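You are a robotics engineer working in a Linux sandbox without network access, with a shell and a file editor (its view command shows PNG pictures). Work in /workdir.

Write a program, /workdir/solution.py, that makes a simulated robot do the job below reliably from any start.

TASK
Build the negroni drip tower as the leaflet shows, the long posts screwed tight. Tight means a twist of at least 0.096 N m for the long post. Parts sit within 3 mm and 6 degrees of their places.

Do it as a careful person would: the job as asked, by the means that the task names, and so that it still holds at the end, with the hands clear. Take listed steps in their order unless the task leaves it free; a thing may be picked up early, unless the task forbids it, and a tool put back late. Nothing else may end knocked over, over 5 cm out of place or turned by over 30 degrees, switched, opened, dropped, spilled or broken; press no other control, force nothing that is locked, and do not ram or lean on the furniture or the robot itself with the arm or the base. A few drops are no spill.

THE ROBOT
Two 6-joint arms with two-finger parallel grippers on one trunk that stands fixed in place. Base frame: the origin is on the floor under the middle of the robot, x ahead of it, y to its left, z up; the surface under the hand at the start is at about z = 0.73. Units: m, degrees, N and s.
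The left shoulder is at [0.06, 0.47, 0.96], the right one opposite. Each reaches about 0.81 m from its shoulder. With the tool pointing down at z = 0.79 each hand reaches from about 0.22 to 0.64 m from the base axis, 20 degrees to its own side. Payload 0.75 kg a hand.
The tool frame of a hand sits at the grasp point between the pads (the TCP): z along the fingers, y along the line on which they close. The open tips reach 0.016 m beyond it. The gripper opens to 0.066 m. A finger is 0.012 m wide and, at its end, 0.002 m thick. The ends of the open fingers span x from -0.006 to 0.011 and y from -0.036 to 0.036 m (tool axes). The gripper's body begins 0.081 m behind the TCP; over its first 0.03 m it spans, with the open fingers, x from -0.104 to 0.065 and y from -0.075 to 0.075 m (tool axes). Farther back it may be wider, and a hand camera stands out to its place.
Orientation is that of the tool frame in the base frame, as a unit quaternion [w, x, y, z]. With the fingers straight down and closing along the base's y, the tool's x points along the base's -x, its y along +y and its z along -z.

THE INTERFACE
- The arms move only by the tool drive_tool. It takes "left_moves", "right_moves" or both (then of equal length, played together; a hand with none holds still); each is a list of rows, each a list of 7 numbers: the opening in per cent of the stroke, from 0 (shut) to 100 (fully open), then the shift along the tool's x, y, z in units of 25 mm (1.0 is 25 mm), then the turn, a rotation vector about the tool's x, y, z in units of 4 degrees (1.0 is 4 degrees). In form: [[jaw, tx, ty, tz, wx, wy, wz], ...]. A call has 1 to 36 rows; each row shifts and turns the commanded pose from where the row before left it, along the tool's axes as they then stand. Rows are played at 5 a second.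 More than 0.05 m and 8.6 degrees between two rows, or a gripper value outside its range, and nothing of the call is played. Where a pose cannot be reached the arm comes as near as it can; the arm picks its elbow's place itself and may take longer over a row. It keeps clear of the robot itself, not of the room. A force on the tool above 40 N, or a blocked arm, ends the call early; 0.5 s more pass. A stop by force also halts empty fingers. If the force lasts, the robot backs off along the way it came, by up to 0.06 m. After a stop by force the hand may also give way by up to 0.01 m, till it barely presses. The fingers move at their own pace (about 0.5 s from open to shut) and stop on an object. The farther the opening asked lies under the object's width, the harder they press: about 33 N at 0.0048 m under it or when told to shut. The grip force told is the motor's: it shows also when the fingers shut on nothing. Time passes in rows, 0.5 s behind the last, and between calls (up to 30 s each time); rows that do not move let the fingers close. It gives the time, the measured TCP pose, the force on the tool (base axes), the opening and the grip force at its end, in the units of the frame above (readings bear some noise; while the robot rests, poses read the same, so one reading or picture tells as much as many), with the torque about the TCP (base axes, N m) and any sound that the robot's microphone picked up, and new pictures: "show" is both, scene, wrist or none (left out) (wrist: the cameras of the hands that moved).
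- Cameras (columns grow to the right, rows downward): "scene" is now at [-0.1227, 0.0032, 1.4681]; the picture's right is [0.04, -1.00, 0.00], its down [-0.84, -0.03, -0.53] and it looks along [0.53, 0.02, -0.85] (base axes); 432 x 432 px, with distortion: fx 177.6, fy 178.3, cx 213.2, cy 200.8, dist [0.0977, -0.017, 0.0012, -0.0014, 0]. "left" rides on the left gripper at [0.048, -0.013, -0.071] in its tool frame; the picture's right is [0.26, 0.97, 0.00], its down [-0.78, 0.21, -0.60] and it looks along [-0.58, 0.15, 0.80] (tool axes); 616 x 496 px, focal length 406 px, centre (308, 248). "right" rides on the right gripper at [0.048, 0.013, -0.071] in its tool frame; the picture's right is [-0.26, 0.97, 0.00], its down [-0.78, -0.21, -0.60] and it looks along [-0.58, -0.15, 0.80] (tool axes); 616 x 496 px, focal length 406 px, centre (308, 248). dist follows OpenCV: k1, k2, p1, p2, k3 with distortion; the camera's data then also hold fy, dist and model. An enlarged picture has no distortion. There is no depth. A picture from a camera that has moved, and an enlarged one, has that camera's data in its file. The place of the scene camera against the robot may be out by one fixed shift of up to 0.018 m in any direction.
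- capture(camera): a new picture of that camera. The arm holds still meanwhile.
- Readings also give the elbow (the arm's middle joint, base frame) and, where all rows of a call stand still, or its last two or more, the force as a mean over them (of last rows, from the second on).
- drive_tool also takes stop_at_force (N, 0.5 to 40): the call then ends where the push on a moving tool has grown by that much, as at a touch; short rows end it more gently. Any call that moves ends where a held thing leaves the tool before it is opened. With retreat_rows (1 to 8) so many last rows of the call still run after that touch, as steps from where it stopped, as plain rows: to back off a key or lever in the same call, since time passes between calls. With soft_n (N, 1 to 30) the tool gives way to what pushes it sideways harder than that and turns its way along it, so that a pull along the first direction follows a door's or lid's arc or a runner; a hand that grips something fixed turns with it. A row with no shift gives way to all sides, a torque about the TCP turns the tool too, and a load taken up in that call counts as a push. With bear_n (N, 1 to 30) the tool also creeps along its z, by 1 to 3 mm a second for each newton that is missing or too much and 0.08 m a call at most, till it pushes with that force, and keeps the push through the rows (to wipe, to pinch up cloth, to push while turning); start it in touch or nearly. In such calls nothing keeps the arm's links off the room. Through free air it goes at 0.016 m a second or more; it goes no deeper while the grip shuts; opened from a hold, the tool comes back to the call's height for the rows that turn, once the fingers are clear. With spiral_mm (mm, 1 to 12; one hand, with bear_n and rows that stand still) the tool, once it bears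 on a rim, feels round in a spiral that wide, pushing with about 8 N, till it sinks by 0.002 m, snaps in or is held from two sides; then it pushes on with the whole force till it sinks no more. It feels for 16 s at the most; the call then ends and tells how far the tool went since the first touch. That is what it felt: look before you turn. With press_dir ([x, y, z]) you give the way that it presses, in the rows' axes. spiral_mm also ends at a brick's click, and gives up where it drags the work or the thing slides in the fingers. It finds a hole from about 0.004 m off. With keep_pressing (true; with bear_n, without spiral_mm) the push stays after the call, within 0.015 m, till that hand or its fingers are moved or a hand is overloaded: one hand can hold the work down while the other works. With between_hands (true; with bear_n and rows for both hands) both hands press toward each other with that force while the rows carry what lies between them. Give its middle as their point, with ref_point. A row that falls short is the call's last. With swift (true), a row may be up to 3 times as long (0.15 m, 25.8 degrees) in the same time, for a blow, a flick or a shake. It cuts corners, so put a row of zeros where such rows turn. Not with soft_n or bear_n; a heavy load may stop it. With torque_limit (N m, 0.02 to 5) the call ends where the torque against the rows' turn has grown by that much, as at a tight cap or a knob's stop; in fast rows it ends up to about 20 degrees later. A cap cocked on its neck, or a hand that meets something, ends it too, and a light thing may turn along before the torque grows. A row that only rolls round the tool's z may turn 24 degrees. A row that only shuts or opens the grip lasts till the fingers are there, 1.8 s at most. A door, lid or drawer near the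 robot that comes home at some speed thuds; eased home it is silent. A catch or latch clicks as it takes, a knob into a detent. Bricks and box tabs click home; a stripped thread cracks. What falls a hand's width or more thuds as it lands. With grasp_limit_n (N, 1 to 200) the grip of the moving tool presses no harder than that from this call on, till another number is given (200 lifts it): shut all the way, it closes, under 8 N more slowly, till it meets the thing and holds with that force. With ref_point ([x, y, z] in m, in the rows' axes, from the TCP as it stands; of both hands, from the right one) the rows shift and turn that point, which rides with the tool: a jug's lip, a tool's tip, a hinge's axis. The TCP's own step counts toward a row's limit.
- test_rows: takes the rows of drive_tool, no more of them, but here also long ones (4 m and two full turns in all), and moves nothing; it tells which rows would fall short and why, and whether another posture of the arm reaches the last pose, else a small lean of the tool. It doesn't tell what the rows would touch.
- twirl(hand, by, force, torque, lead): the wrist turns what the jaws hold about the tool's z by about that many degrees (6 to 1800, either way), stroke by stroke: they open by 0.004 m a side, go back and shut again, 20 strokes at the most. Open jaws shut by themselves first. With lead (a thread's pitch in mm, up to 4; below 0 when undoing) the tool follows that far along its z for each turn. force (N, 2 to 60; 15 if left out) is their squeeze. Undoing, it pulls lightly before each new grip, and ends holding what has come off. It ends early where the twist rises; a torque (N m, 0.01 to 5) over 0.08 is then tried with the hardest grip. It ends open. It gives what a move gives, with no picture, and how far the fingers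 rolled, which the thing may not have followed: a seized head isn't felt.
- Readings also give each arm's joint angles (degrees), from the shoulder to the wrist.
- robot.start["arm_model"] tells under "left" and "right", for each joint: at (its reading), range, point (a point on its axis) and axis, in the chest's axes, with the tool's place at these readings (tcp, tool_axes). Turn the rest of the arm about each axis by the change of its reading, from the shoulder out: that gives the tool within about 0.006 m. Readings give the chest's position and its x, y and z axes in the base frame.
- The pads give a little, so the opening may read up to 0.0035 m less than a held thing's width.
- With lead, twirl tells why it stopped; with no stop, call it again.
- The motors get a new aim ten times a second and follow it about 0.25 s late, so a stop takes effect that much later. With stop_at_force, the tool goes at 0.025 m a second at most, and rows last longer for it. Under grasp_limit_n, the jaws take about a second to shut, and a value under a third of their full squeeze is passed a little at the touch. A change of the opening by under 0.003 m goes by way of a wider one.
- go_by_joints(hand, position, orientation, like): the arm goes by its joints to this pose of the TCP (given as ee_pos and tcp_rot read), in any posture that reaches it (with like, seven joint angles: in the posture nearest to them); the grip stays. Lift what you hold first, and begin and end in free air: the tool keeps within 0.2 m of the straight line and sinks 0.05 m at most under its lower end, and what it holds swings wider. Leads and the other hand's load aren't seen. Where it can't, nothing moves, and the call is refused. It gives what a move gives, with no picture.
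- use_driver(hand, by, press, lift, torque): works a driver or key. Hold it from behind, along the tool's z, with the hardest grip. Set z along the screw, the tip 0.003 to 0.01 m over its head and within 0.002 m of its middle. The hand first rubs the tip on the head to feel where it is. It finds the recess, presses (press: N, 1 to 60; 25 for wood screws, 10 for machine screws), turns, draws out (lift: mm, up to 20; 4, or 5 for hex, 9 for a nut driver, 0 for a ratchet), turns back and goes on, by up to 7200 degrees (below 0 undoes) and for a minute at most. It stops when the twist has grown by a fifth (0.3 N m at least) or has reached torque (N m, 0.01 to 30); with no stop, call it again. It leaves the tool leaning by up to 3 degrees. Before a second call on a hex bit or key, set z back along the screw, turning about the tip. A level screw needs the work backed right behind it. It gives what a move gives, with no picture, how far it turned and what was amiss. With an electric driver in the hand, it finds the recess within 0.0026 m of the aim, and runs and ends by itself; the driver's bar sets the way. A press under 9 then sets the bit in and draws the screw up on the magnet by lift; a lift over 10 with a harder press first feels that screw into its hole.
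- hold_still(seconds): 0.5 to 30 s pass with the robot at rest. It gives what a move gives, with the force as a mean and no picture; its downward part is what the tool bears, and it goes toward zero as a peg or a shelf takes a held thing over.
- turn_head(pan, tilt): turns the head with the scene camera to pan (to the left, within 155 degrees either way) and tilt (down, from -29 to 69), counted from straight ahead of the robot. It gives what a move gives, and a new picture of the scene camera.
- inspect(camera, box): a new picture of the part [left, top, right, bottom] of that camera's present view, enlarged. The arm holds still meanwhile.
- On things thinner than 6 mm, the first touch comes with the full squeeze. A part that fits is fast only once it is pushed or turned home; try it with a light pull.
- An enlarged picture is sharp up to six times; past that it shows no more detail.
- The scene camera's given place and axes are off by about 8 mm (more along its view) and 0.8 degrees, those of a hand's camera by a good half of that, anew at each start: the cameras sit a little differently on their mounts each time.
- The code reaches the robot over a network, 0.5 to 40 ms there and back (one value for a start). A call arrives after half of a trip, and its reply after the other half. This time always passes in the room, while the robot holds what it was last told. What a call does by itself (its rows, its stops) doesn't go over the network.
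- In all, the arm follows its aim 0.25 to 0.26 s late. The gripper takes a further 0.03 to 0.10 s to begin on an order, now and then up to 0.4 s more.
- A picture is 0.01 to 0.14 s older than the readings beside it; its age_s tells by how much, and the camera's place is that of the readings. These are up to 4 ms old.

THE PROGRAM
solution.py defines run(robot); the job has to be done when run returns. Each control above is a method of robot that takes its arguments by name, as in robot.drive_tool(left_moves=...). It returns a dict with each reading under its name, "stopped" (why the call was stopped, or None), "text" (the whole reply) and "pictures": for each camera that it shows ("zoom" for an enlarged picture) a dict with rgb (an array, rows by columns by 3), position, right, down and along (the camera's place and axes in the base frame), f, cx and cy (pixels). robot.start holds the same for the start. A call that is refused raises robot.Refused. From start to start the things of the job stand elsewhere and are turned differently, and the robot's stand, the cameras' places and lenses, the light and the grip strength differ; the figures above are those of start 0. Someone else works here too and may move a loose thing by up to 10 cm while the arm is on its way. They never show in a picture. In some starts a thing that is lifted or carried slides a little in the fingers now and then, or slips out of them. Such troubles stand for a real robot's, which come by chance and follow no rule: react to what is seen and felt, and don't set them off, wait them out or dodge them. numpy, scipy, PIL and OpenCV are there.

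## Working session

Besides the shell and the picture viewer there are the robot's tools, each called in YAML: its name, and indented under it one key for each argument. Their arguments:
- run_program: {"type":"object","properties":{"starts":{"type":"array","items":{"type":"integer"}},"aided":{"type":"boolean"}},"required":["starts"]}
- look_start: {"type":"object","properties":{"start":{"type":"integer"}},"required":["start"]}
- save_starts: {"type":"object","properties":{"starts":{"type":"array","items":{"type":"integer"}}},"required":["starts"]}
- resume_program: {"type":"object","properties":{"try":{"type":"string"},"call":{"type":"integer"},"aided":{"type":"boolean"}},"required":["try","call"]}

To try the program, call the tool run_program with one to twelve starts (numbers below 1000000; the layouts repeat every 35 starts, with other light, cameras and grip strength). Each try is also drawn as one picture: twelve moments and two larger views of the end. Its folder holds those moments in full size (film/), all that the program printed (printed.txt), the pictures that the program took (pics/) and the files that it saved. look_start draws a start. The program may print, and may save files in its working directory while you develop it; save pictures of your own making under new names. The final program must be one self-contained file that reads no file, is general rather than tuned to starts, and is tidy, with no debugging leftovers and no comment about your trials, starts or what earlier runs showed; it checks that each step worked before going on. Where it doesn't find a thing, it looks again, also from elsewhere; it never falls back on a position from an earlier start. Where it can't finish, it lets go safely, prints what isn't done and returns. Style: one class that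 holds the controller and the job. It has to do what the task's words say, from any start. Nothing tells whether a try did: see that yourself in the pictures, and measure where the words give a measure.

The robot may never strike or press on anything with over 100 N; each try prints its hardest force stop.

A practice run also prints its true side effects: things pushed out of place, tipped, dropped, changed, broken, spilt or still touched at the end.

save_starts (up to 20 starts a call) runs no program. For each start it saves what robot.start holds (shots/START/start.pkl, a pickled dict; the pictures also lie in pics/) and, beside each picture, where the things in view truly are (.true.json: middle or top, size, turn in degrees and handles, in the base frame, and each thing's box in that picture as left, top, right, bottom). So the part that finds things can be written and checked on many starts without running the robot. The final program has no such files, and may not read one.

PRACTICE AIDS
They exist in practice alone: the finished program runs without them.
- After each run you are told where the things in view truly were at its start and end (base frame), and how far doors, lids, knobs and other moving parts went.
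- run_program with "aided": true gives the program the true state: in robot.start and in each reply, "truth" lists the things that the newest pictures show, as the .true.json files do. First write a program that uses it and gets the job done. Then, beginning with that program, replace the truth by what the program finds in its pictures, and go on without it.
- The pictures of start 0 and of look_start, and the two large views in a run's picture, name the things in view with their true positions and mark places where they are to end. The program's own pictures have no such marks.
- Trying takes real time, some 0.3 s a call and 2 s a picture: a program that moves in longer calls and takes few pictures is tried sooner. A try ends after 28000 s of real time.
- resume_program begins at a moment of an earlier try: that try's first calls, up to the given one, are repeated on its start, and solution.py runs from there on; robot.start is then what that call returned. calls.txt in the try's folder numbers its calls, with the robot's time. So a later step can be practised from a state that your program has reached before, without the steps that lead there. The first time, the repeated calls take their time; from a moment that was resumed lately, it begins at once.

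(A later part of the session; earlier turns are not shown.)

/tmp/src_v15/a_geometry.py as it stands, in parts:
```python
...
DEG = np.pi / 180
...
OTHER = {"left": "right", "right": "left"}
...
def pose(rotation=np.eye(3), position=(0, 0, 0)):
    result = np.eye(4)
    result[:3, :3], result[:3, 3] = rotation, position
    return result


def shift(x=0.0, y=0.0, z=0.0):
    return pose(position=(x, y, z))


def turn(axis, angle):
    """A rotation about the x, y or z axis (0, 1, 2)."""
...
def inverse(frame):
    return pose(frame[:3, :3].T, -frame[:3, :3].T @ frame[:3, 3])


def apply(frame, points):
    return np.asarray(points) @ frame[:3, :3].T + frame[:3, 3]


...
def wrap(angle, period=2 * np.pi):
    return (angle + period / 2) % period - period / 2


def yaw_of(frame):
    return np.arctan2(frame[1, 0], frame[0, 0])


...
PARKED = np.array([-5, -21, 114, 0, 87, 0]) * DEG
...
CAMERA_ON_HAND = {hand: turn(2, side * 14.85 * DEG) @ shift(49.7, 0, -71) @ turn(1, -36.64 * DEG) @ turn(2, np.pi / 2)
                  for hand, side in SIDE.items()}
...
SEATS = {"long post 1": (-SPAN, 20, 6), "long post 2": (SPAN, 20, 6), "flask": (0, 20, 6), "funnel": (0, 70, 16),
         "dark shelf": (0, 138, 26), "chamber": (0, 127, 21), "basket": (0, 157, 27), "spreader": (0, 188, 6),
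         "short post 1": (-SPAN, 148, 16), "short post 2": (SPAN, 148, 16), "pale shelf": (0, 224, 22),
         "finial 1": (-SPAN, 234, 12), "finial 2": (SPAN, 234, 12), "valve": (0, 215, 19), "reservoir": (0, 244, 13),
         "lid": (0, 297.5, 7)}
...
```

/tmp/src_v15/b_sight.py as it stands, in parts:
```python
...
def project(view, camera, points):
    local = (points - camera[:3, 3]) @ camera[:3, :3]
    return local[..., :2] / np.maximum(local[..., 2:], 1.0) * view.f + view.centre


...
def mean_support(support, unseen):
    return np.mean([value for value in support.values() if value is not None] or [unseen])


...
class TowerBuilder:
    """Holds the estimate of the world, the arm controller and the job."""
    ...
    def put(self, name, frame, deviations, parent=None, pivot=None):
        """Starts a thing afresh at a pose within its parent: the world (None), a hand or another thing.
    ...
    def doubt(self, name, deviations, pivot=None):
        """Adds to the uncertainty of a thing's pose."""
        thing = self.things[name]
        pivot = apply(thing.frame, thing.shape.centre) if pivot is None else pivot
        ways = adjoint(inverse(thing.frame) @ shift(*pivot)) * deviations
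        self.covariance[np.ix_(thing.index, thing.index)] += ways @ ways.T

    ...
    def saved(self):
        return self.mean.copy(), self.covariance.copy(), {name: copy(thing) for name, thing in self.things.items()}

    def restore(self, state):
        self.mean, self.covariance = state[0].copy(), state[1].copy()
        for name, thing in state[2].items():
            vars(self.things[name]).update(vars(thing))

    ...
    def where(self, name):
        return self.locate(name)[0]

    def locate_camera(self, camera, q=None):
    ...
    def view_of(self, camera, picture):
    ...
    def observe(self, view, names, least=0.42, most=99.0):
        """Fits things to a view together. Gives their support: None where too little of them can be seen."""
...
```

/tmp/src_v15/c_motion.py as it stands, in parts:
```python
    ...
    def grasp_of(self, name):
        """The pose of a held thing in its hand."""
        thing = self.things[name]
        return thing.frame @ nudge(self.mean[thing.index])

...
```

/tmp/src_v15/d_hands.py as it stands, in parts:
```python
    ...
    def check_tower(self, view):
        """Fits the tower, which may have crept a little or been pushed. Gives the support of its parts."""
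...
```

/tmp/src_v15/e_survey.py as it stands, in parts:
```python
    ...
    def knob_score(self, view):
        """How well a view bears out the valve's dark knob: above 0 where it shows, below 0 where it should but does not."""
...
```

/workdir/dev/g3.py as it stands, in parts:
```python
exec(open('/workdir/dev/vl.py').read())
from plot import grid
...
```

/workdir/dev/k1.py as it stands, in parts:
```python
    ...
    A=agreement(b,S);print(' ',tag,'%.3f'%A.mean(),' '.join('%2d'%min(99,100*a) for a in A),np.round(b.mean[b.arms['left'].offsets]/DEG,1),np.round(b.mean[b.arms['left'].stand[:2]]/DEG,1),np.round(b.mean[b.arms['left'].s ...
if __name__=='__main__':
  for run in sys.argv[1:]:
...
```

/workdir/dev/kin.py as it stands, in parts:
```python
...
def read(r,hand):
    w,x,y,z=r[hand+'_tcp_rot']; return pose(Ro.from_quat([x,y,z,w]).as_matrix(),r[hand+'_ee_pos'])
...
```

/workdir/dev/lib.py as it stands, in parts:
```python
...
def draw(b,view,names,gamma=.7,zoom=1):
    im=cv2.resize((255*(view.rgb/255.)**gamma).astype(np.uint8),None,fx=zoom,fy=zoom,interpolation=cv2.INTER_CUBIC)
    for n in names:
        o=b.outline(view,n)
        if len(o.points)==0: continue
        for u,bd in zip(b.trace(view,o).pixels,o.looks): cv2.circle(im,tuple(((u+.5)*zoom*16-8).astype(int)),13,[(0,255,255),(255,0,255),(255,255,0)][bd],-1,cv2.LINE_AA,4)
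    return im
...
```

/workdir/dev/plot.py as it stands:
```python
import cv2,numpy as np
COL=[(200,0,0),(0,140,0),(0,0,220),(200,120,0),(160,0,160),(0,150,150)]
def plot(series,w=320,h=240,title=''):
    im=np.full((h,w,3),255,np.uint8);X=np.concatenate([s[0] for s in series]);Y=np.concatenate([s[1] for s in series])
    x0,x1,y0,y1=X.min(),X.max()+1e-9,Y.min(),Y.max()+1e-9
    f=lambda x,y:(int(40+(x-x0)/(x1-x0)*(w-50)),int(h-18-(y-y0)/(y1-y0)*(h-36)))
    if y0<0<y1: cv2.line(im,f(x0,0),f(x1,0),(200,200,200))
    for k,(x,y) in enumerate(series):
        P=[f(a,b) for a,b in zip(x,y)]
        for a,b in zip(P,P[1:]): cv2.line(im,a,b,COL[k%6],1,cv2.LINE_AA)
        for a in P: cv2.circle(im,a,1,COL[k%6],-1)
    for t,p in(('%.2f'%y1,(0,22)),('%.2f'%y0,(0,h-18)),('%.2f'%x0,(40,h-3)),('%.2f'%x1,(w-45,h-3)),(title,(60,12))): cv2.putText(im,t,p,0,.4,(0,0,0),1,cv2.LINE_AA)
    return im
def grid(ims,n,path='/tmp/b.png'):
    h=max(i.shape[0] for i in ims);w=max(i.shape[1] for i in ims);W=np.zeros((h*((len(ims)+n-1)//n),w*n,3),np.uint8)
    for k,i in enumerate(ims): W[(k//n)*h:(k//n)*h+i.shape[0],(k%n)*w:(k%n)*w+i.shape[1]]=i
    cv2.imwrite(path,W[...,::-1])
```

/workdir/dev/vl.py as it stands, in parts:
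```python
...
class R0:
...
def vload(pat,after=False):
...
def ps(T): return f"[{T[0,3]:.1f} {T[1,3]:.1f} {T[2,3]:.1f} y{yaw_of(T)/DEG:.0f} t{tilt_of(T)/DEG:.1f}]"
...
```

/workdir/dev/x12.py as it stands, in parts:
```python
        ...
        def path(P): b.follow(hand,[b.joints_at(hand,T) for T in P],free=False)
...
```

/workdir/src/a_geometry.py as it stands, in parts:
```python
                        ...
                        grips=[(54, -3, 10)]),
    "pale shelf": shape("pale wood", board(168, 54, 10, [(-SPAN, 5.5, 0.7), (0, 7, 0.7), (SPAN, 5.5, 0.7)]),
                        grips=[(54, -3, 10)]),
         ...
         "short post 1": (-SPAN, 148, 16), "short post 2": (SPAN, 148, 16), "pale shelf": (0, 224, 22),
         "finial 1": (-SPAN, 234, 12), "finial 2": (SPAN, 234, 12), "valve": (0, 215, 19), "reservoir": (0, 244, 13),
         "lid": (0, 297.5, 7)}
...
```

View /workdir/runs/048_start33/film.png

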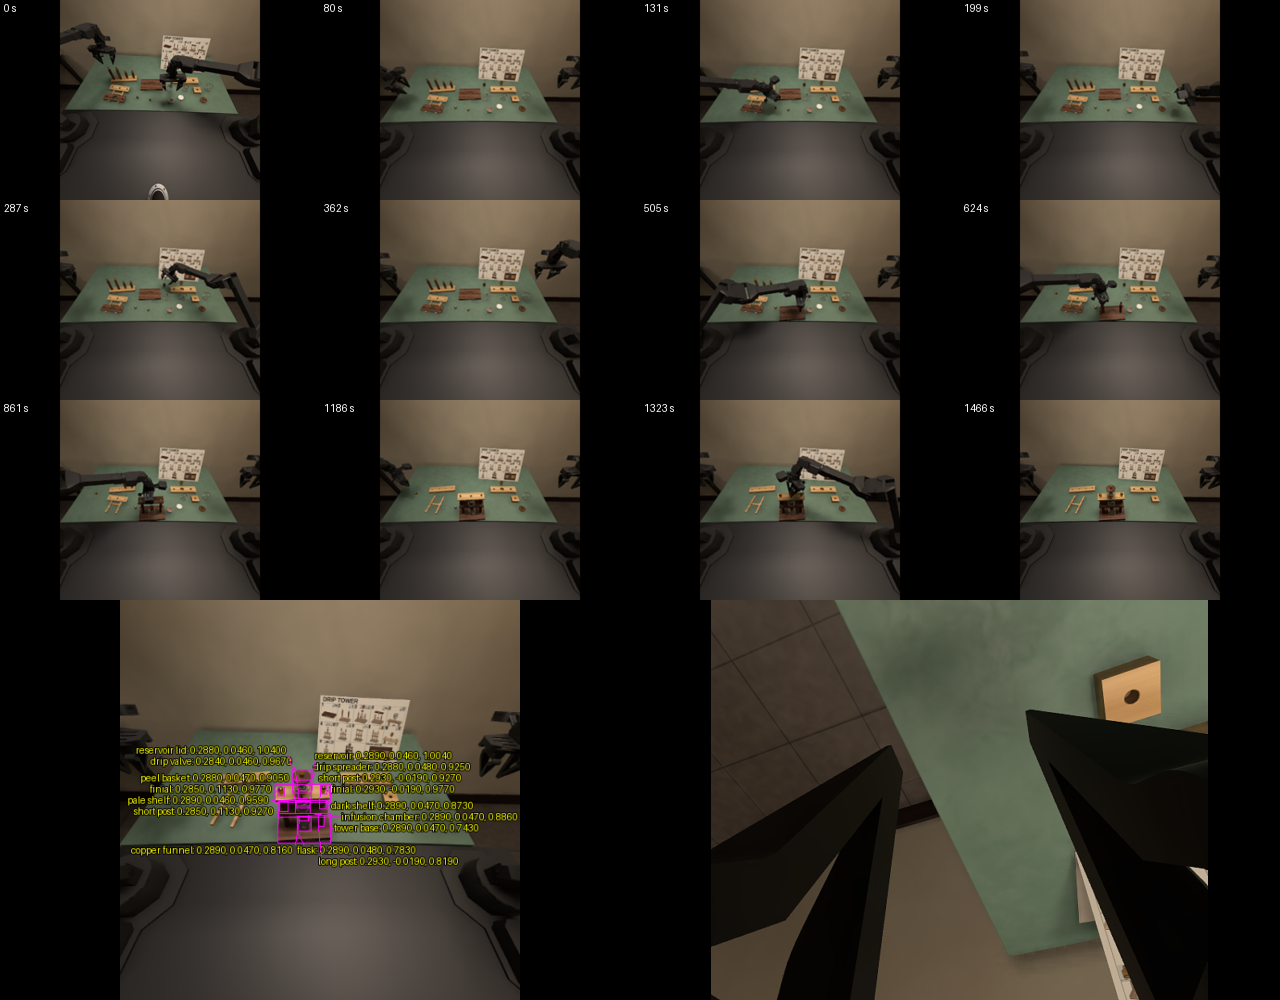

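```bash
cd /workdir/runs/048_start33/pics && python3 - <<'EOF'
import cv2,numpy as np
fs="585 590 593 595 603 605 608 611 616 620 622 626 628 630 632 636 638 642 645 650".split()
ims=[]
for f in fs:
    im=cv2.imread(f+'_right.png');im=(255*(im/255.)**.6).astype(np.uint8);im=cv2.resize(im,None,fx=.6,fy=.6,interpolation=cv2.INTER_AREA)
    cv2.putText(im,f,(5,20),0,.7,(0,255,255),2);ims.append(im)
cv2.imwrite('/tmp/b.png',np.vstack([np.hstack(ims[i:i+5]) for i in range(0,20,5)]))
EOF
```

```text
(no output)
```

View /tmp/b.png

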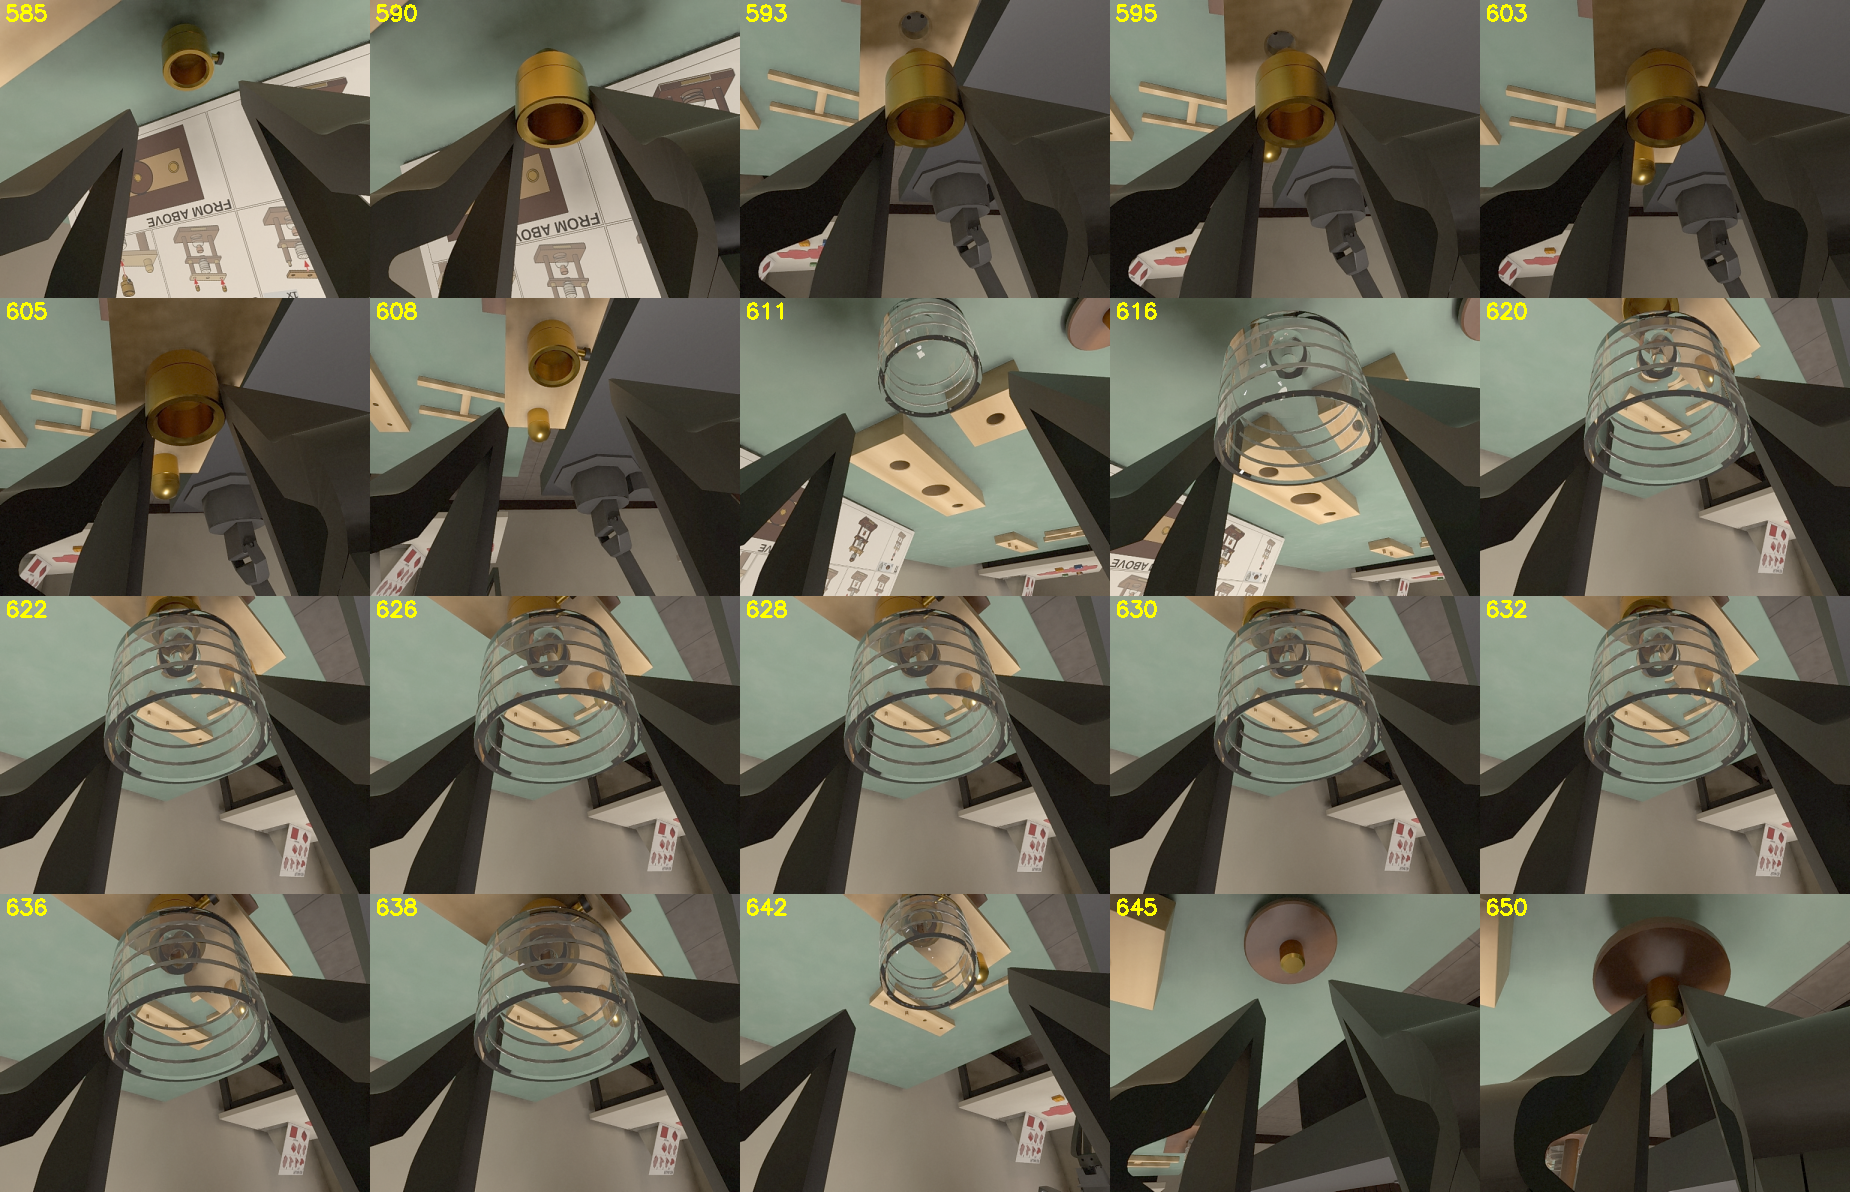

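```bash
cd /workdir && cat runs/048_start33/pics/608_right.json; echo; cat dev/vl.py; cat dev/fake.py | head -30; cd runs/048_start33/pics && python3 - <<'EOF'
import cv2,numpy as np
L=[("585",(250,10,400,160)),("608",(240,10,390,160)),("626",(230,0,380,150)),("630",(230,0,380,150)),("636",(240,0,390,150)),("638",(240,0,390,150)),("642",(240,0,390,150)),("666",(240,0,390,150))]
ims=[]
for f,(a,b,c,d) in L:
    im=cv2.imread(f+'_right.png')[b:d,a:c];im=(255*(im/255.)**.55).astype(np.uint8);im=cv2.resize(im,None,fx=3,fy=3,interpolation=cv2.INTER_CUBIC)
    cv2.putText(im,f,(5,20),0,.7,(0,255,255),2);ims.append(im)
cv2.imwrite('/tmp/b.png',np.vstack([np.hstack(ims[i:i+4]) for i in range(0,8,4)]))
EOF
```

```text
{"position": [0.313, -0.0301, 1.0903], "right": [-0.9727, -0.2254, 0.0546], "down": [-0.0765, 0.534, 0.8421], "along": [-0.219, 0.815, -0.5366], "f": 405.5, "cx": 308.0, "cy": 248.0, "age_s": 0.027}
import sys;sys.path.insert(0,'/workdir/dev')
exec(open('/workdir/dev/lib.py').read())
class R0:
    def __init__(s): s.start=pickle.load(open('/workdir/shots/0/start.pkl','rb'))
def vload(pat,after=False):
    f=sorted(glob.glob('/workdir/runs/'+pat))[0];v,m,c,t,arms,scene,to=pickle.load(open(f,'rb'))
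    b=TowerBuilder(R0());v.rgb=cv2.imdecode(v.png,1);v.rgb=v.rgb[...,::-1].copy() if getattr(v,'jpg',0) else v.rgb;c=c.astype(float);v.image=colours(v.rgb)
    for x in t.values(): x.shape=SHAPES[x.kind];x.decoys=[]
    b.restore((m,c,t));b.arms=arms;b.scene=scene
    b.table_rays=to;b.label_side=-1
    if after:
        m,t=pickle.load(open(os.path.dirname(f)+'/after'+os.path.basename(f)[:4]+'.pkl','rb'))
        for x in t.values(): x.shape=SHAPES[x.kind]
        b.restore((m,c,t))
    return b,v
import os
def ps(T): return f"[{T[0,3]:.1f} {T[1,3]:.1f} {T[2,3]:.1f} y{yaw_of(T)/DEG:.0f} t{tilt_of(T)/DEG:.1f}]"
def crop(b,v,im,name,half=130,zoom=1):
    u=project(v,b.locate_camera(v.camera)[0],apply(b.where(name),b.things[name].shape.centre))*zoom
    return cv2.getRectSubPix(im,(2*half,2*half),tuple(map(float,u)))
def sload(pat):
    f=sorted(glob.glob('/workdir/runs/'+pat))[0];b=TowerBuilder(R0());b.__dict__.update(pickle.load(open(f,'rb')))
    for t in b.things.values(): t.shape=SHAPES[t.kind];t.decoys=getattr(t,'decoys',[])
    for a in b.arms.values():
        if len(a.stand)==3: a.stand=np.r_[b.new_state([0,0,0]),a.stand]
    return b
def who(b,hand,q,jaw,n=None,load=()):
    R=[];B=b.bodies(hand,q,jaw);B+=[(body,B[2][1]@f) for body,f in load]
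    for k,(body,frame) in enumerate(B):
        x,_,z=apply(frame,body.points).T
        R.append((round((z-TABLE).min()),k,'table'));R.append((round(np.maximum(z-PLATE_TOP,x-PLATE_FRONT).min()),k,'plate'))
        for m,c in b.clouds([m for m in b.known(but=[n]) if b.things[m].parent!=hand]).items(): R.append((round(body_gaps(body,frame,c)[0]),k,m))
    return sorted(R)[:2]
def best_grasps(b,n,top=4):
    R=[]
    for hand,grip in itertools.product(SIDE,b.things[n].shape.grips):
        ar=b.surroundings(hand,but=[n],parked=True);jaw=opening_for(grip[0])
        for cost,key,g in b.grasps(n,b.where(n),*grip):
            T=b.where(n)@g;qs=[b.joints_at(hand,F) for F in (T,shift(z=LIFT)@T,T@shift(z=-BACK))];room=min(joint_room(q) for q in qs)/DEG
            if room>-6 and abs(qs[0][3])<1.3 and T[2,2]<-.2 and abs(T[2,1])<.35:
                G=[b.gaps(hand,q,jaw,ar).min() for q in qs];R.append((min(room+2,min(G)-4),round(room,1),hand,key,np.round(qs[0]/DEG),np.round(G),jaw,qs[int(np.argmin(G))]))
    for r in sorted(R,key=lambda r:-r[0])[:top]: print('  ',*r[1:-1],who(b,r[2],r[-1],r[-2],n))
# kinematic stand-in for dry runs: python3 fake.py START
import sys,pickle,os,numpy as np
os.makedirs('/tmp/dry',exist_ok=True);os.chdir('/tmp/dry')
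exec(open('/workdir/solution.py').read())
class R:
    class Refused(Exception): pass
    def __init__(s,k):
        s.start=pickle.load(open(f'/workdir/shots/{k}/start.pkl','rb'));s.T={};s.g={h:66 for h in SIDE};s.width=20
        for h in SIDE: s.T[h]=pose(Rotation.from_quat(np.roll(s.start[h+'_tcp_rot'],-1)).as_matrix(),1000*np.array(s.start[h+'_ee_pos']))
    def rep(s,pic=None):
        r=dict(stopped=None,text='',time_s=0)
        for h in SIDE:
            q=joints_for(h,s.T[h]);T=links(h,q+joint_lag(q).mean(0))[-1]
            r.update({h+'_ee_pos':T[:3,3]/1e3,h+'_tcp_rot':np.roll(Rotation.from_matrix(T[:3,:3]).as_quat(),1),h+'_finger_gap':s.g[h]/1e3,h+'_finger_force':0,h+'_force':[0,0,0],h+'_torque':[0,0,.2]})
            if pic==h: C=T@CAMERA_ON_HAND[h];r['pictures']={h:dict(rgb=np.zeros((496,616,3),np.uint8),right=C[:3,0],down=C[:3,1],along=C[:3,2],position=C[:3,3]/1e3,f=405.5,cx=308,cy=248)}
        return r
    def go_by_joints(s,hand,position,orientation,like): s.T[hand]=pose(Rotation.from_quat(np.roll(orientation,-1)).as_matrix(),1000*np.array(position));return s.rep()
    def drive_tool(s,show=None,**k):
        for h in SIDE:
            if h+'_moves' in k:
                for r in k[h+'_moves']:
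                    r=np.array(r);assert norm(r[1:4])<2 and norm(r[4:])<2.15;s.T[h]=s.T[h]@nudge(np.r_[r[4:]*4*DEG,r[1:4]*25])
                    if r[0]>0: s.g[h]=r[0]*.66;s.width=min(s.g[h]-15,54) if r[0]<100 else 54
                    else: s.g[h]=s.width
                return s.rep(h if show else None)
Dev.observe=lambda s,v,names,*a,**k:dict.fromkeys(names,.9)
run(R(int(sys.argv[1])))
```

View /tmp/b.png

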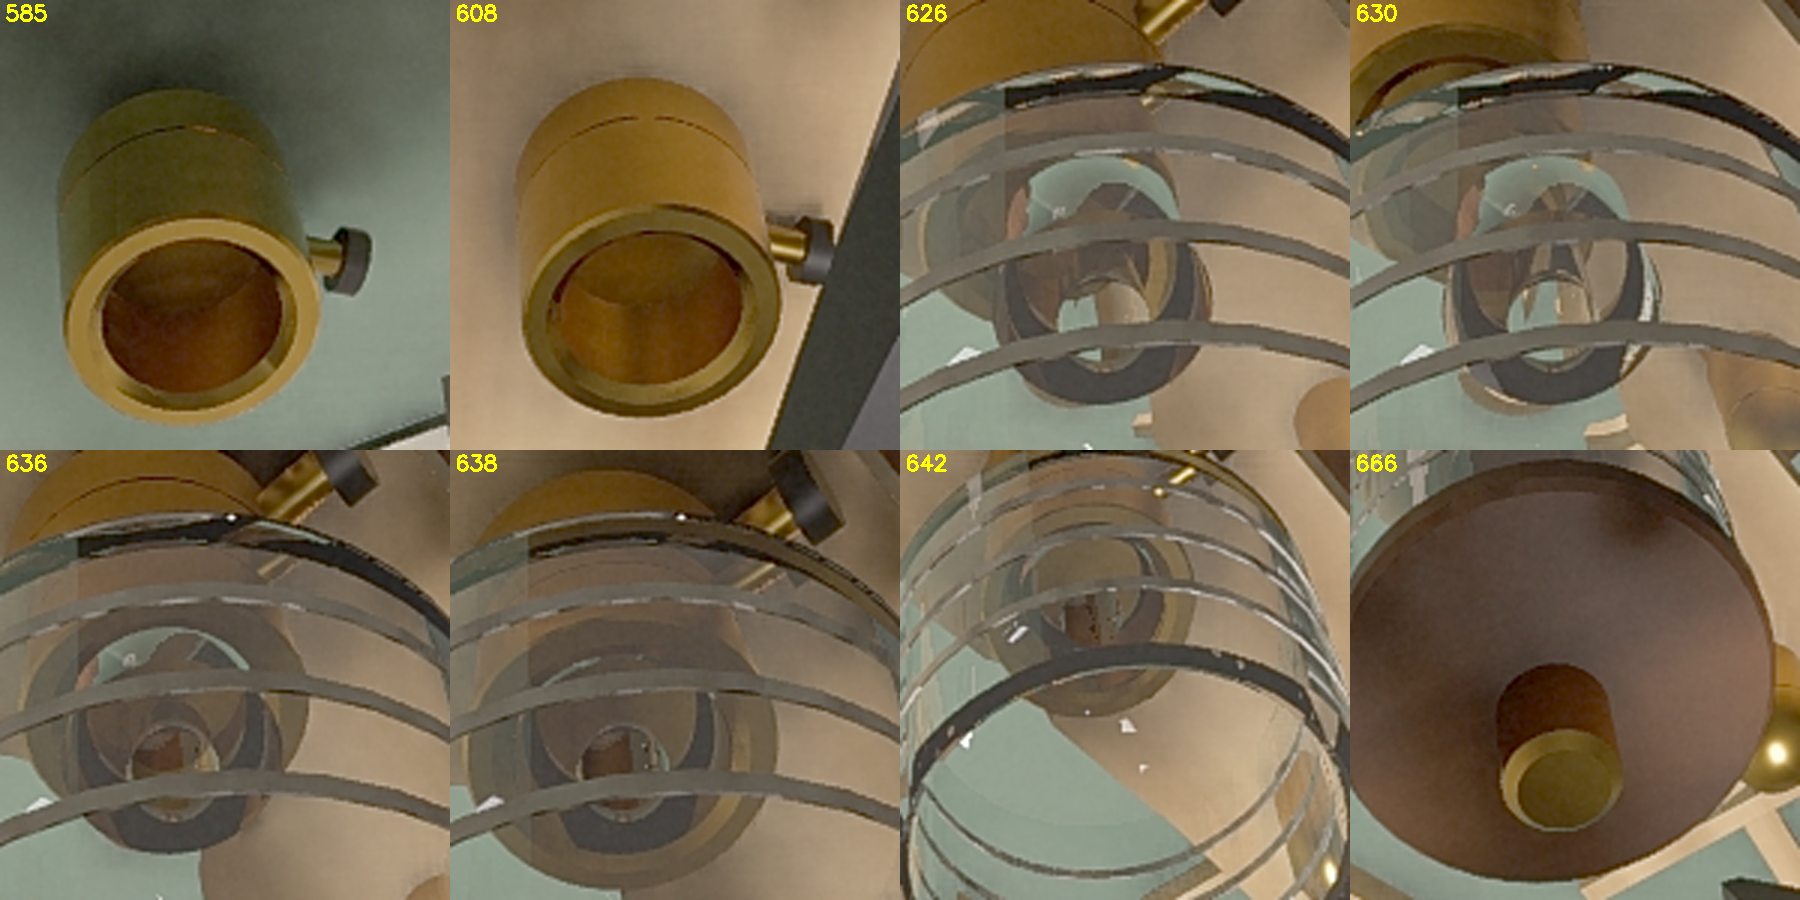

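```bash
cd /workdir && cat dev/lib.py; cat > dev/y1.py <<'EOF'
exec(open('/workdir/dev/vl.py').read())
import json
def load(run,n,base,yaw,upto):
    b=TowerBuilder(R0());f=glob.glob(f'/workdir/runs/{run}/pics/{n:03d}_*.png')[0];hand=f.split('_')[-1][:-4]
    j=json.load(open(f[:-3]+'json'));j['rgb']=cv2.imread(f)[...,::-1].copy()
    C=pose(Rotation.from_matrix(np.array([j[k] for k in('right','down','along')]).T).as_matrix(),1000*np.array(j['position']))
    a=b.arms[hand];a.read=C@inverse(CAMERA_ON_HAND[hand]);v=b.view_of(hand,j);a.gap=66
    o=b.arms[OTHER[hand]];o.q=PARKED.copy()
    b.put('base',shift(*base,730)@turn(2,yaw*DEG),np.zeros(6))
    for name,(x,z,_) in SEATS.items():
        b.put(name,shift(x,0,z)@turn(2,-90*DEG*(name=='valve')),[.3*DEG,.3*DEG,0,.4,.4,.2],'base')
        if name==upto: break
    return b,v
if __name__=='__main__':
  ims=[]
  for n in (608,636,638,642):
    best=None
    for seed in range(6):
        b,v=load('048_start33',n,(289,47),-86,'valve');b.random=np.random.default_rng(seed)
        b.arms[v.camera].gap=44 if n==608 else 54 if n<640 else 66
        b.doubt('valve',[0,0,8*DEG,0,0,0],pivot=(0,0,0))
        for k in range(2): s=b.observe(v,['pale shelf','valve','finial 1','finial 2'],least=0)
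        r=(mean_support(s,0),ps(inverse(b.where('pale shelf'))@b.where('valve')),s,b)
        if best is None or r[0]>best[0]: best=r
    print(n,best[:3]);ims.append(draw(best[3],v,['pale shelf','valve','finial 1','finial 2'],zoom=1.4))
  cv2.imwrite('/tmp/b.png',np.vstack([np.hstack(ims[:2]),np.hstack(ims[2:])])[...,::-1])
EOF
OMP_NUM_THREADS=1 python3 dev/y1.py
```

```text
import glob,pickle,sys,time,json
for _f in sorted(glob.glob('/workdir/src/[a-z]_*.py')): pass
exec(compile(''.join(open(f).read() for f in sorted(glob.glob('/workdir/src/[a-y]_*.py'))),'/tmp/all.py','exec'))
open('/tmp/all.py','w').write(''.join(open(f).read() for f in sorted(glob.glob('/workdir/src/[a-y]_*.py'))))
from plot import grid,plot
np.set_printoptions(precision=2,suppress=True,linewidth=220)
KIND={'tower base':'base','copper funnel':'funnel','infusion chamber':'chamber','peel basket':'basket','drip spreader':'spreader','drip valve':'valve','reservoir lid':'lid'}
def truthposes(truth):
    out={};n={}
    for t in truth:
        k=KIND.get(t['name'],t['name'])
        if k not in SHAPES: continue
        name=k
        if k in('long post','short post','finial'): n[k]=n.get(k,0)+1;name=f'{k} {n[k]}'
        T=shift(t['centre'][0]*1e3,t['centre'][1]*1e3,t['foot_top_z'][0]*1e3)@turn(2,t['yaw']*DEG)
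        if k=='valve': T=T@turn(2,-np.pi/2)@shift(-5.5)
        out[name]=T
    return out
def draw(b,view,names,gamma=.7,zoom=1):
    im=cv2.resize((255*(view.rgb/255.)**gamma).astype(np.uint8),None,fx=zoom,fy=zoom,interpolation=cv2.INTER_CUBIC)
    for n in names:
        o=b.outline(view,n)
        if len(o.points)==0: continue
        for u,bd in zip(b.trace(view,o).pixels,o.looks): cv2.circle(im,tuple(((u+.5)*zoom*16-8).astype(int)),13,[(0,255,255),(255,0,255),(255,255,0)][bd],-1,cv2.LINE_AA,4)
    return im
def calstr(b):
    return '\n'.join(f"{h} off {b.mean[a.offsets]/DEG} stand {b.mean[a.stand[:2]]/DEG} {b.mean[a.stand[3:]]} mount {b.mean[a.mount[:3]]/DEG} {b.mean[a.mount[3:]]}" for h,a in b.arms.items())+f"\nscene {b.mean[b.scene.mount[:3]]/DEG} {b.mean[b.scene.mount[3:]]}"
608 (np.float64(0.8172095790569687), '[0.3 0.2 -9.1 y-95 t0.4]', {'pale shelf': np.float64(1.0), 'valve': np.float64(0.6925925925925925), 'finial 1': np.float64(0.7590361445783133), 'finial 2': None})
636 (np.float64(0.499741288705635), '[-0.3 0.1 -9.0 y-96 t0.2]', {'pale shelf': np.float64(0.5789473684210527), 'valve': np.float64(0.391705069124424), 'finial 1': np.float64(0.5285714285714286), 'finial 2': None})
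638 (np.float64(0.533487198268967), '[0.1 -0.1 -9.1 y-90 t0.5]', {'pale shelf': np.float64(0.6805555555555556), 'valve': np.float64(0.4859437751004016), 'finial 1': np.float64(0.4339622641509434), 'finial 2': None})
642 (np.float64(0.6563983488132096), '[0.6 0.4 -9.1 y-96 t0.2]', {'pale shelf': np.float64(0.75), 'valve': np.float64(0.4823529411764706), 'finial 1': np.float64(0.7368421052631579), 'finial 2': None})
```

View /tmp/b.png

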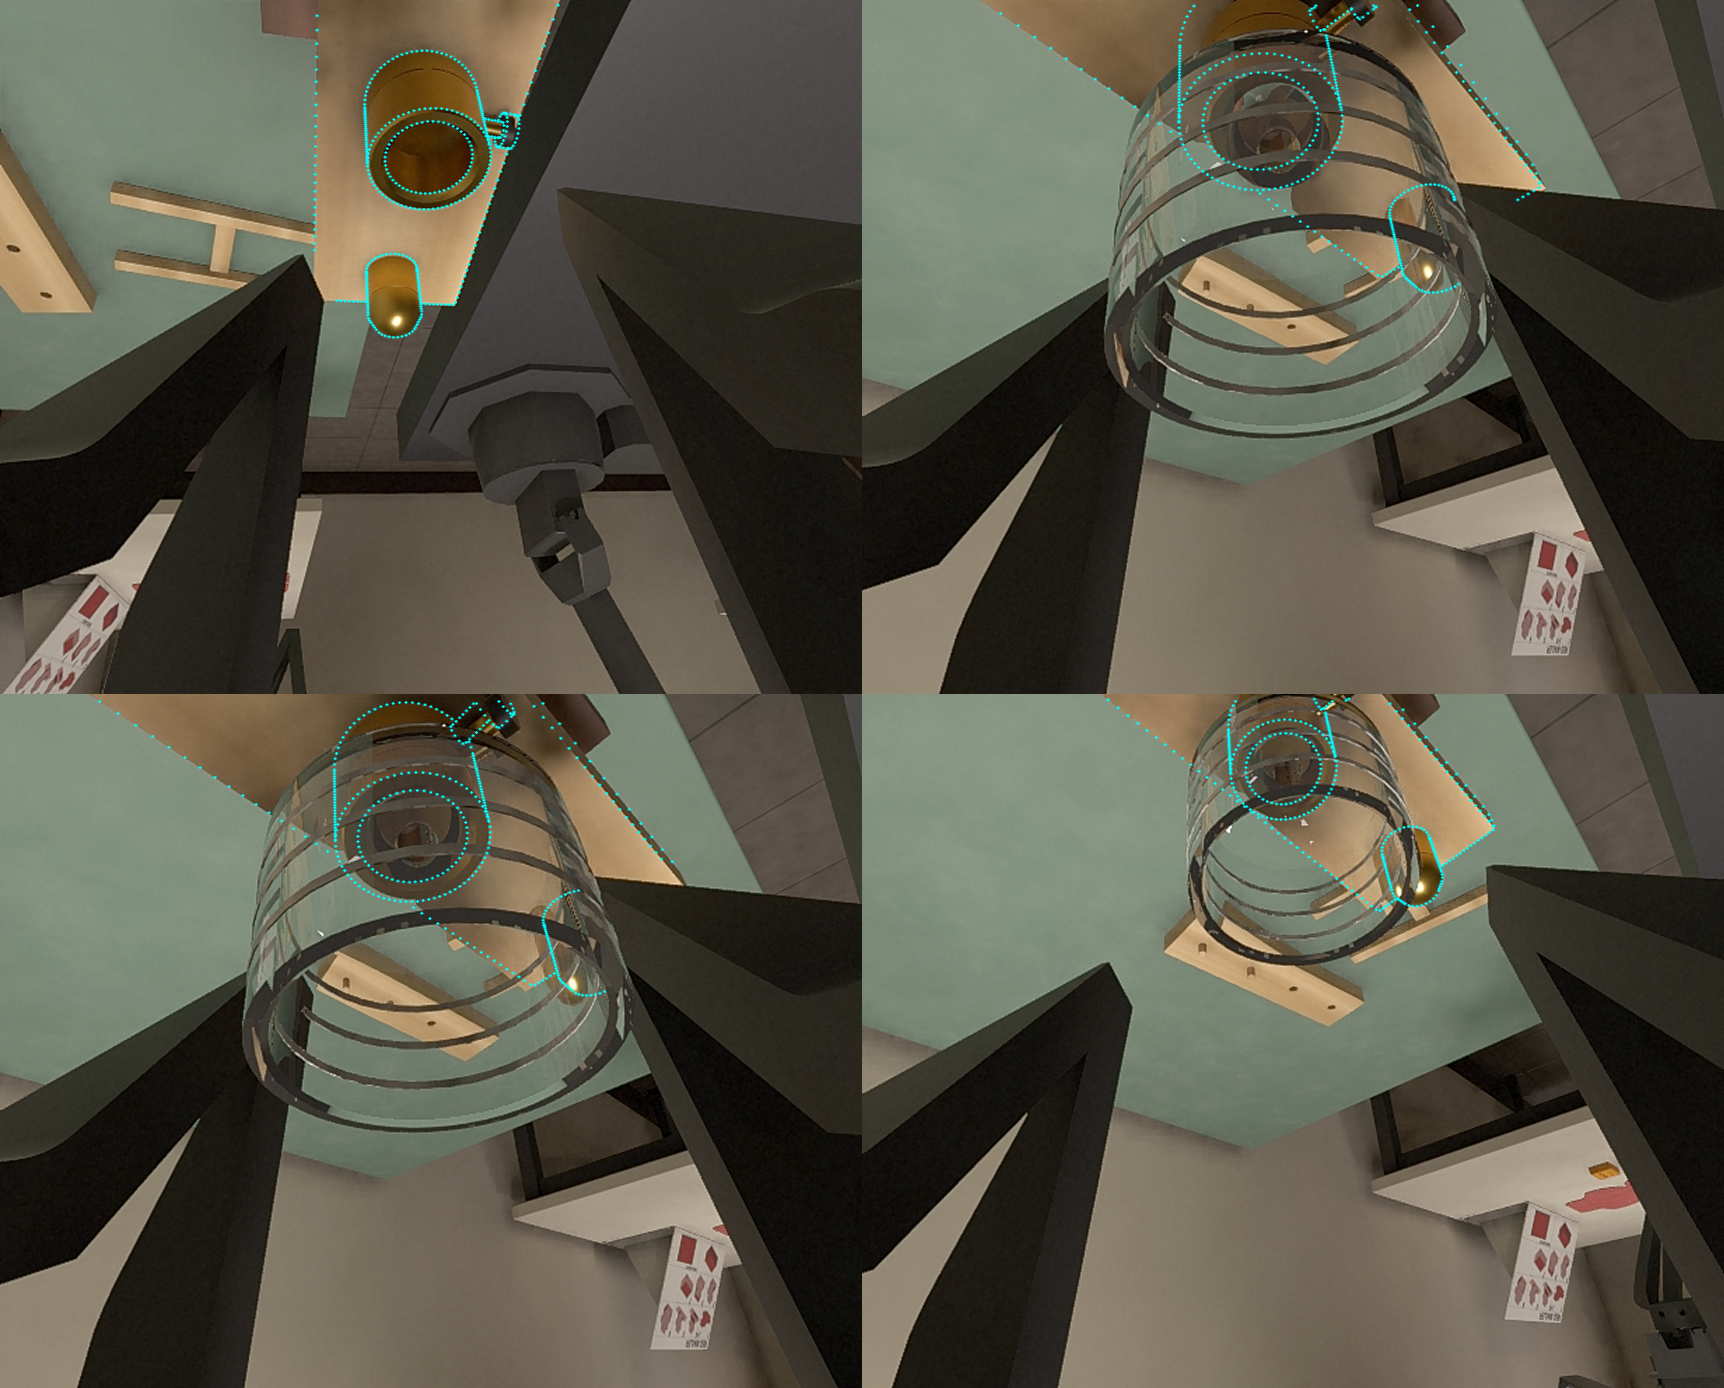

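```bash
cd /workdir && sed -n '/def evidence/,/def knob_score/p' src/e_survey.py; grep -H "seat .* valve" runs/04[0-7]*/log.txt | sed 's/.*runs.//; s/.log.txt: *seat//; s/valve \[[^]]*\]//' | awk '{printf "%s:%s:%s  ", $1,$2,$NF}' | sed 's/_start/_/g; s/dyaw//g'; echo; ls runs/047_start90/pics | head -5; du -sh runs; df -h /workdir | tail -1
```

```text
    def evidence(self, view, outline, chosen=slice(None)):
        """How many of an outline's points a view bears out, less those that it does not."""
        if len(outline.points[chosen]) == 0:
            return 0.0
        trace = self.trace(view, outline)
        offsets, strength = find_edges(view.image, trace.pixels[chosen], trace.normals[chosen], outline.looks[chosen],
                                       outline.scale, 2 + int(outline.scale / 2))
        return np.sum(np.minimum(strength / 0.08, 1) / (1 + (offsets / outline.scale * 1.2) ** 2) - 0.45)

    def try_reversed(self, view, name, deviations):
        """Fits a standing or lying part end for end as well, and keeps the fit that the view bears out better."""
        form, frame, state = self.things[name].shape, self.where(name), self.saved()
        standing = abs(frame[2, 2]) > 0.98 and max(form.leanings, default=0) > 3

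        def merit():
            axis = apply(self.where(name), stroke((0, 0, 2), (0, 0, form.height - 2), 2)[0])
            bare = sample(view.materials["table"], project(view, self.locate_camera(view.camera)[0], axis)[None]).mean()
            return self.evidence(view, self.outline(view, name)) - 150 * bare

        if standing or abs(frame[2, 2]) < 0.15:
            before = merit()
            self.put(name, frame @ shift(z=form.height if standing else sum(form.band)) @ turn(0, np.pi), deviations)
            self.observe(view, [name], least=0, most=8)
            if merit() < before + 3:
                self.restore(state)

    def knob_score(self, view):
040_20:631:631  040_21:607:607  040_23:712:712  040_24:637:637  040_25:629:629  040_26:545:545  040_27:624:624  041_55:647:89.1  041_58:732:-90.0  041_60:810:-89.4  042_71:644:-89.2  042_73:757:89.8  042_74:662:89.2  042_76:636:-89.3  042_77:638:-89.3  042_78:577:84.5  042_79:729:89.4  046_80:610:-88.4  046_80:634:89.4  046_81:648:88.8  046_82:824:-88.8  046_83:615:88.2  046_84:667:89.2  046_85:584:89.0  046_86:607:88.1  046_87:602:89.0  046_88:604:88.8  046_89:682:-83.6  047_70:696:-88.7  047_72:669:89.2  047_75:618:-89.9  047_90:644:-89.2  047_92:576:89.0  047_93:708:-89.3  047_94:621:88.3  047_95:605:89.2  047_96:595:87.9  047_97:596:88.9  
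000_left.json
000_left.png
000_right.json
000_right.png
000_scene.json
16G	runs
/dev/vda        252G   18G   64G  22% /
```

```bash
cd /workdir && cat > dev/y2.py <<'EOF'
exec(open('/workdir/dev/vl.py').read())
import re
cases=[]
for log in sorted(glob.glob('/workdir/runs/04[1-7]*/log.txt')):
    run=log.split('/')[-2]
    for m in re.finditer(r'seat (\d+) valve .*dyaw(-?[\d.]+)',open(log).read()):
        n=int(m[1]);dy=wrap(float(m[2])+90,180)
        if not os.path.exists(f'/workdir/runs/{run}/vw/after{n:04d}.pkl'): continue
        b,v=vload(f'{run}/vw/{n:04d}.pkl',after=True)
        cases.append((run,n,yaw_of(b.where('valve'))/DEG-dy))
pickle.dump(cases,open('/tmp/cases.pkl','wb'));ims=[]
def scan(b,v,spins):
    valve=b.things['valve'];state=b.saved();frame=b.grasp_of('valve');b.mean[valve.index]=0;S=[]
    for s in spins:
        valve.frame=frame@turn(2,s*DEG);S.append(b.knob_score(v))
    b.restore(state);return np.array(S)
for run,n,true in cases:
    b,v=vload(f'{run}/vw/{n:04d}.pkl')
    pre=yaw_of(b.where('valve'))/DEG
    b.check_tower(v);fit=yaw_of(b.where('valve'))/DEG
    spins=np.arange(-15,15.1,.5);S=scan(b,v,spins);best=fit+spins[S.argmax()]
    goal=yaw_of(b.where('base'))/DEG+90
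    eye=apply(inverse(b.where('valve')),b.locate_camera(v.camera)[0][:3,3])
    print(run,n,'true off %5.1f'%wrap(true-goal,180),'pre %5.1f fit %5.1f scan %5.1f'%tuple(wrap(np.array([pre,fit,best])-true,180)),'score %.1f'%S.max(),'az %.0f'%(np.arctan2(eye[1],eye[0])/DEG))
    b.things['valve'].frame=b.things['valve'].frame@turn(2,spins[S.argmax()]*DEG)
    im=draw(b,v,['valve'],.55,3);u=project(v,b.locate_camera(v.camera)[0],apply(b.where('valve'),(18,0,24)))*3
    im=cv2.getRectSubPix(im,(230,230),tuple(map(float,u)));cv2.putText(im,f'{run[-2:]}',(3,18),0,.6,(255,255,0),2);ims.append(im)
ims+=[0*ims[0]]*(-len(ims)%8)
cv2.imwrite('/tmp/b.png',np.vstack([np.hstack(ims[i:i+8]) for i in range(0,len(ims),8)])[...,::-1])
EOF
OMP_NUM_THREADS=1 python3 dev/y2.py
```

```text
041_start55 647 true off   0.9 pre  -0.9 fit  -0.9 scan   0.1 score 15.6 az 24
041_start58 732 true off   0.0 pre  -0.1 fit  -0.0 scan   1.0 score 14.3 az 23
041_start60 810 true off  -2.7 pre   0.7 fit   1.5 scan   1.0 score 12.1 az 1
042_start71 644 true off  -0.8 pre   0.7 fit   0.8 scan   0.3 score 15.6 az 34
042_start73 757 true off   0.2 pre  -0.1 fit  -0.2 scan  -0.7 score 12.7 az -34
042_start74 662 true off   0.8 pre  -0.9 fit  -0.8 scan  -0.8 score 18.4 az -51
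042_start76 636 true off  -0.7 pre   0.7 fit   0.7 scan   0.7 score 16.4 az 6
042_start77 638 true off  -0.7 pre   0.7 fit   0.7 scan   0.2 score 13.5 az 29
042_start78 577 true off   1.3 pre  -5.6 fit  -0.1 scan   1.4 score 8.7 az 8
042_start79 729 true off   0.2 pre  -0.5 fit  -0.7 scan   0.8 score 4.5 az 14
046_start80 610 true off   4.7 pre   0.5 fit   1.6 scan   0.1 score 7.1 az 9
046_start80 634 true off   0.6 pre  -0.7 fit  -0.6 scan  -0.6 score 16.5 az -22
046_start81 648 true off   1.2 pre  -1.2 fit  -1.2 scan  -1.2 score 13.7 az -127
046_start82 824 true off  -1.1 pre   1.1 fit   2.0 scan   0.5 score 10.5 az -0
046_start83 615 true off   1.7 pre  -1.7 fit  -1.7 scan  -1.7 score 8.9 az -38
046_start84 667 true off   0.8 pre  -0.9 fit  -0.8 scan  -0.8 score 4.7 az -156
046_start85 584 true off   0.9 pre  -1.1 fit  -0.9 scan  -0.9 score 8.2 az 155
046_start86 607 true off   1.9 pre  -1.9 fit  -1.9 scan  -1.4 score 15.4 az -20
046_start87 602 true off   1.0 pre  -1.0 fit  -1.0 scan  -1.0 score 6.9 az 159
046_start88 604 true off   1.2 pre  -1.1 fit  -1.2 scan  -0.2 score 12.9 az -8
046_start89 682 true off  -4.2 pre   6.5 fit   2.5 scan  -0.0 score 11.8 az 17
047_start70 696 true off  -1.3 pre   1.4 fit   1.3 scan   0.8 score 11.8 az 120
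047_start72 669 true off   0.8 pre  -0.8 fit  -0.8 scan  -0.8 score 15.0 az -30
047_start75 618 true off  -0.1 pre   0.1 fit   0.1 scan   0.6 score 16.2 az 9
047_start90 644 true off  -0.8 pre   0.8 fit   0.8 scan   0.3 score 16.3 az 8
047_start92 576 true off   1.0 pre  -1.0 fit  -1.0 scan  -5.0 score 3.0 az 140
047_start93 708 true off  -0.7 pre   0.7 fit   0.7 scan   1.7 score 13.6 az 23
047_start94 621 true off   1.7 pre  -1.7 fit  -1.7 scan  -0.2 score 5.7 az -151
047_start95 605 true off  -0.9 pre  -0.7 fit  -1.6 scan   0.4 score 5.2 az -6
047_start96 595 true off   2.1 pre  -2.0 fit  -2.1 scan  -1.1 score 14.2 az -35
047_start97 596 true off   1.1 pre  -0.9 fit  -1.1 scan  -0.6 score 17.3 az -33
```

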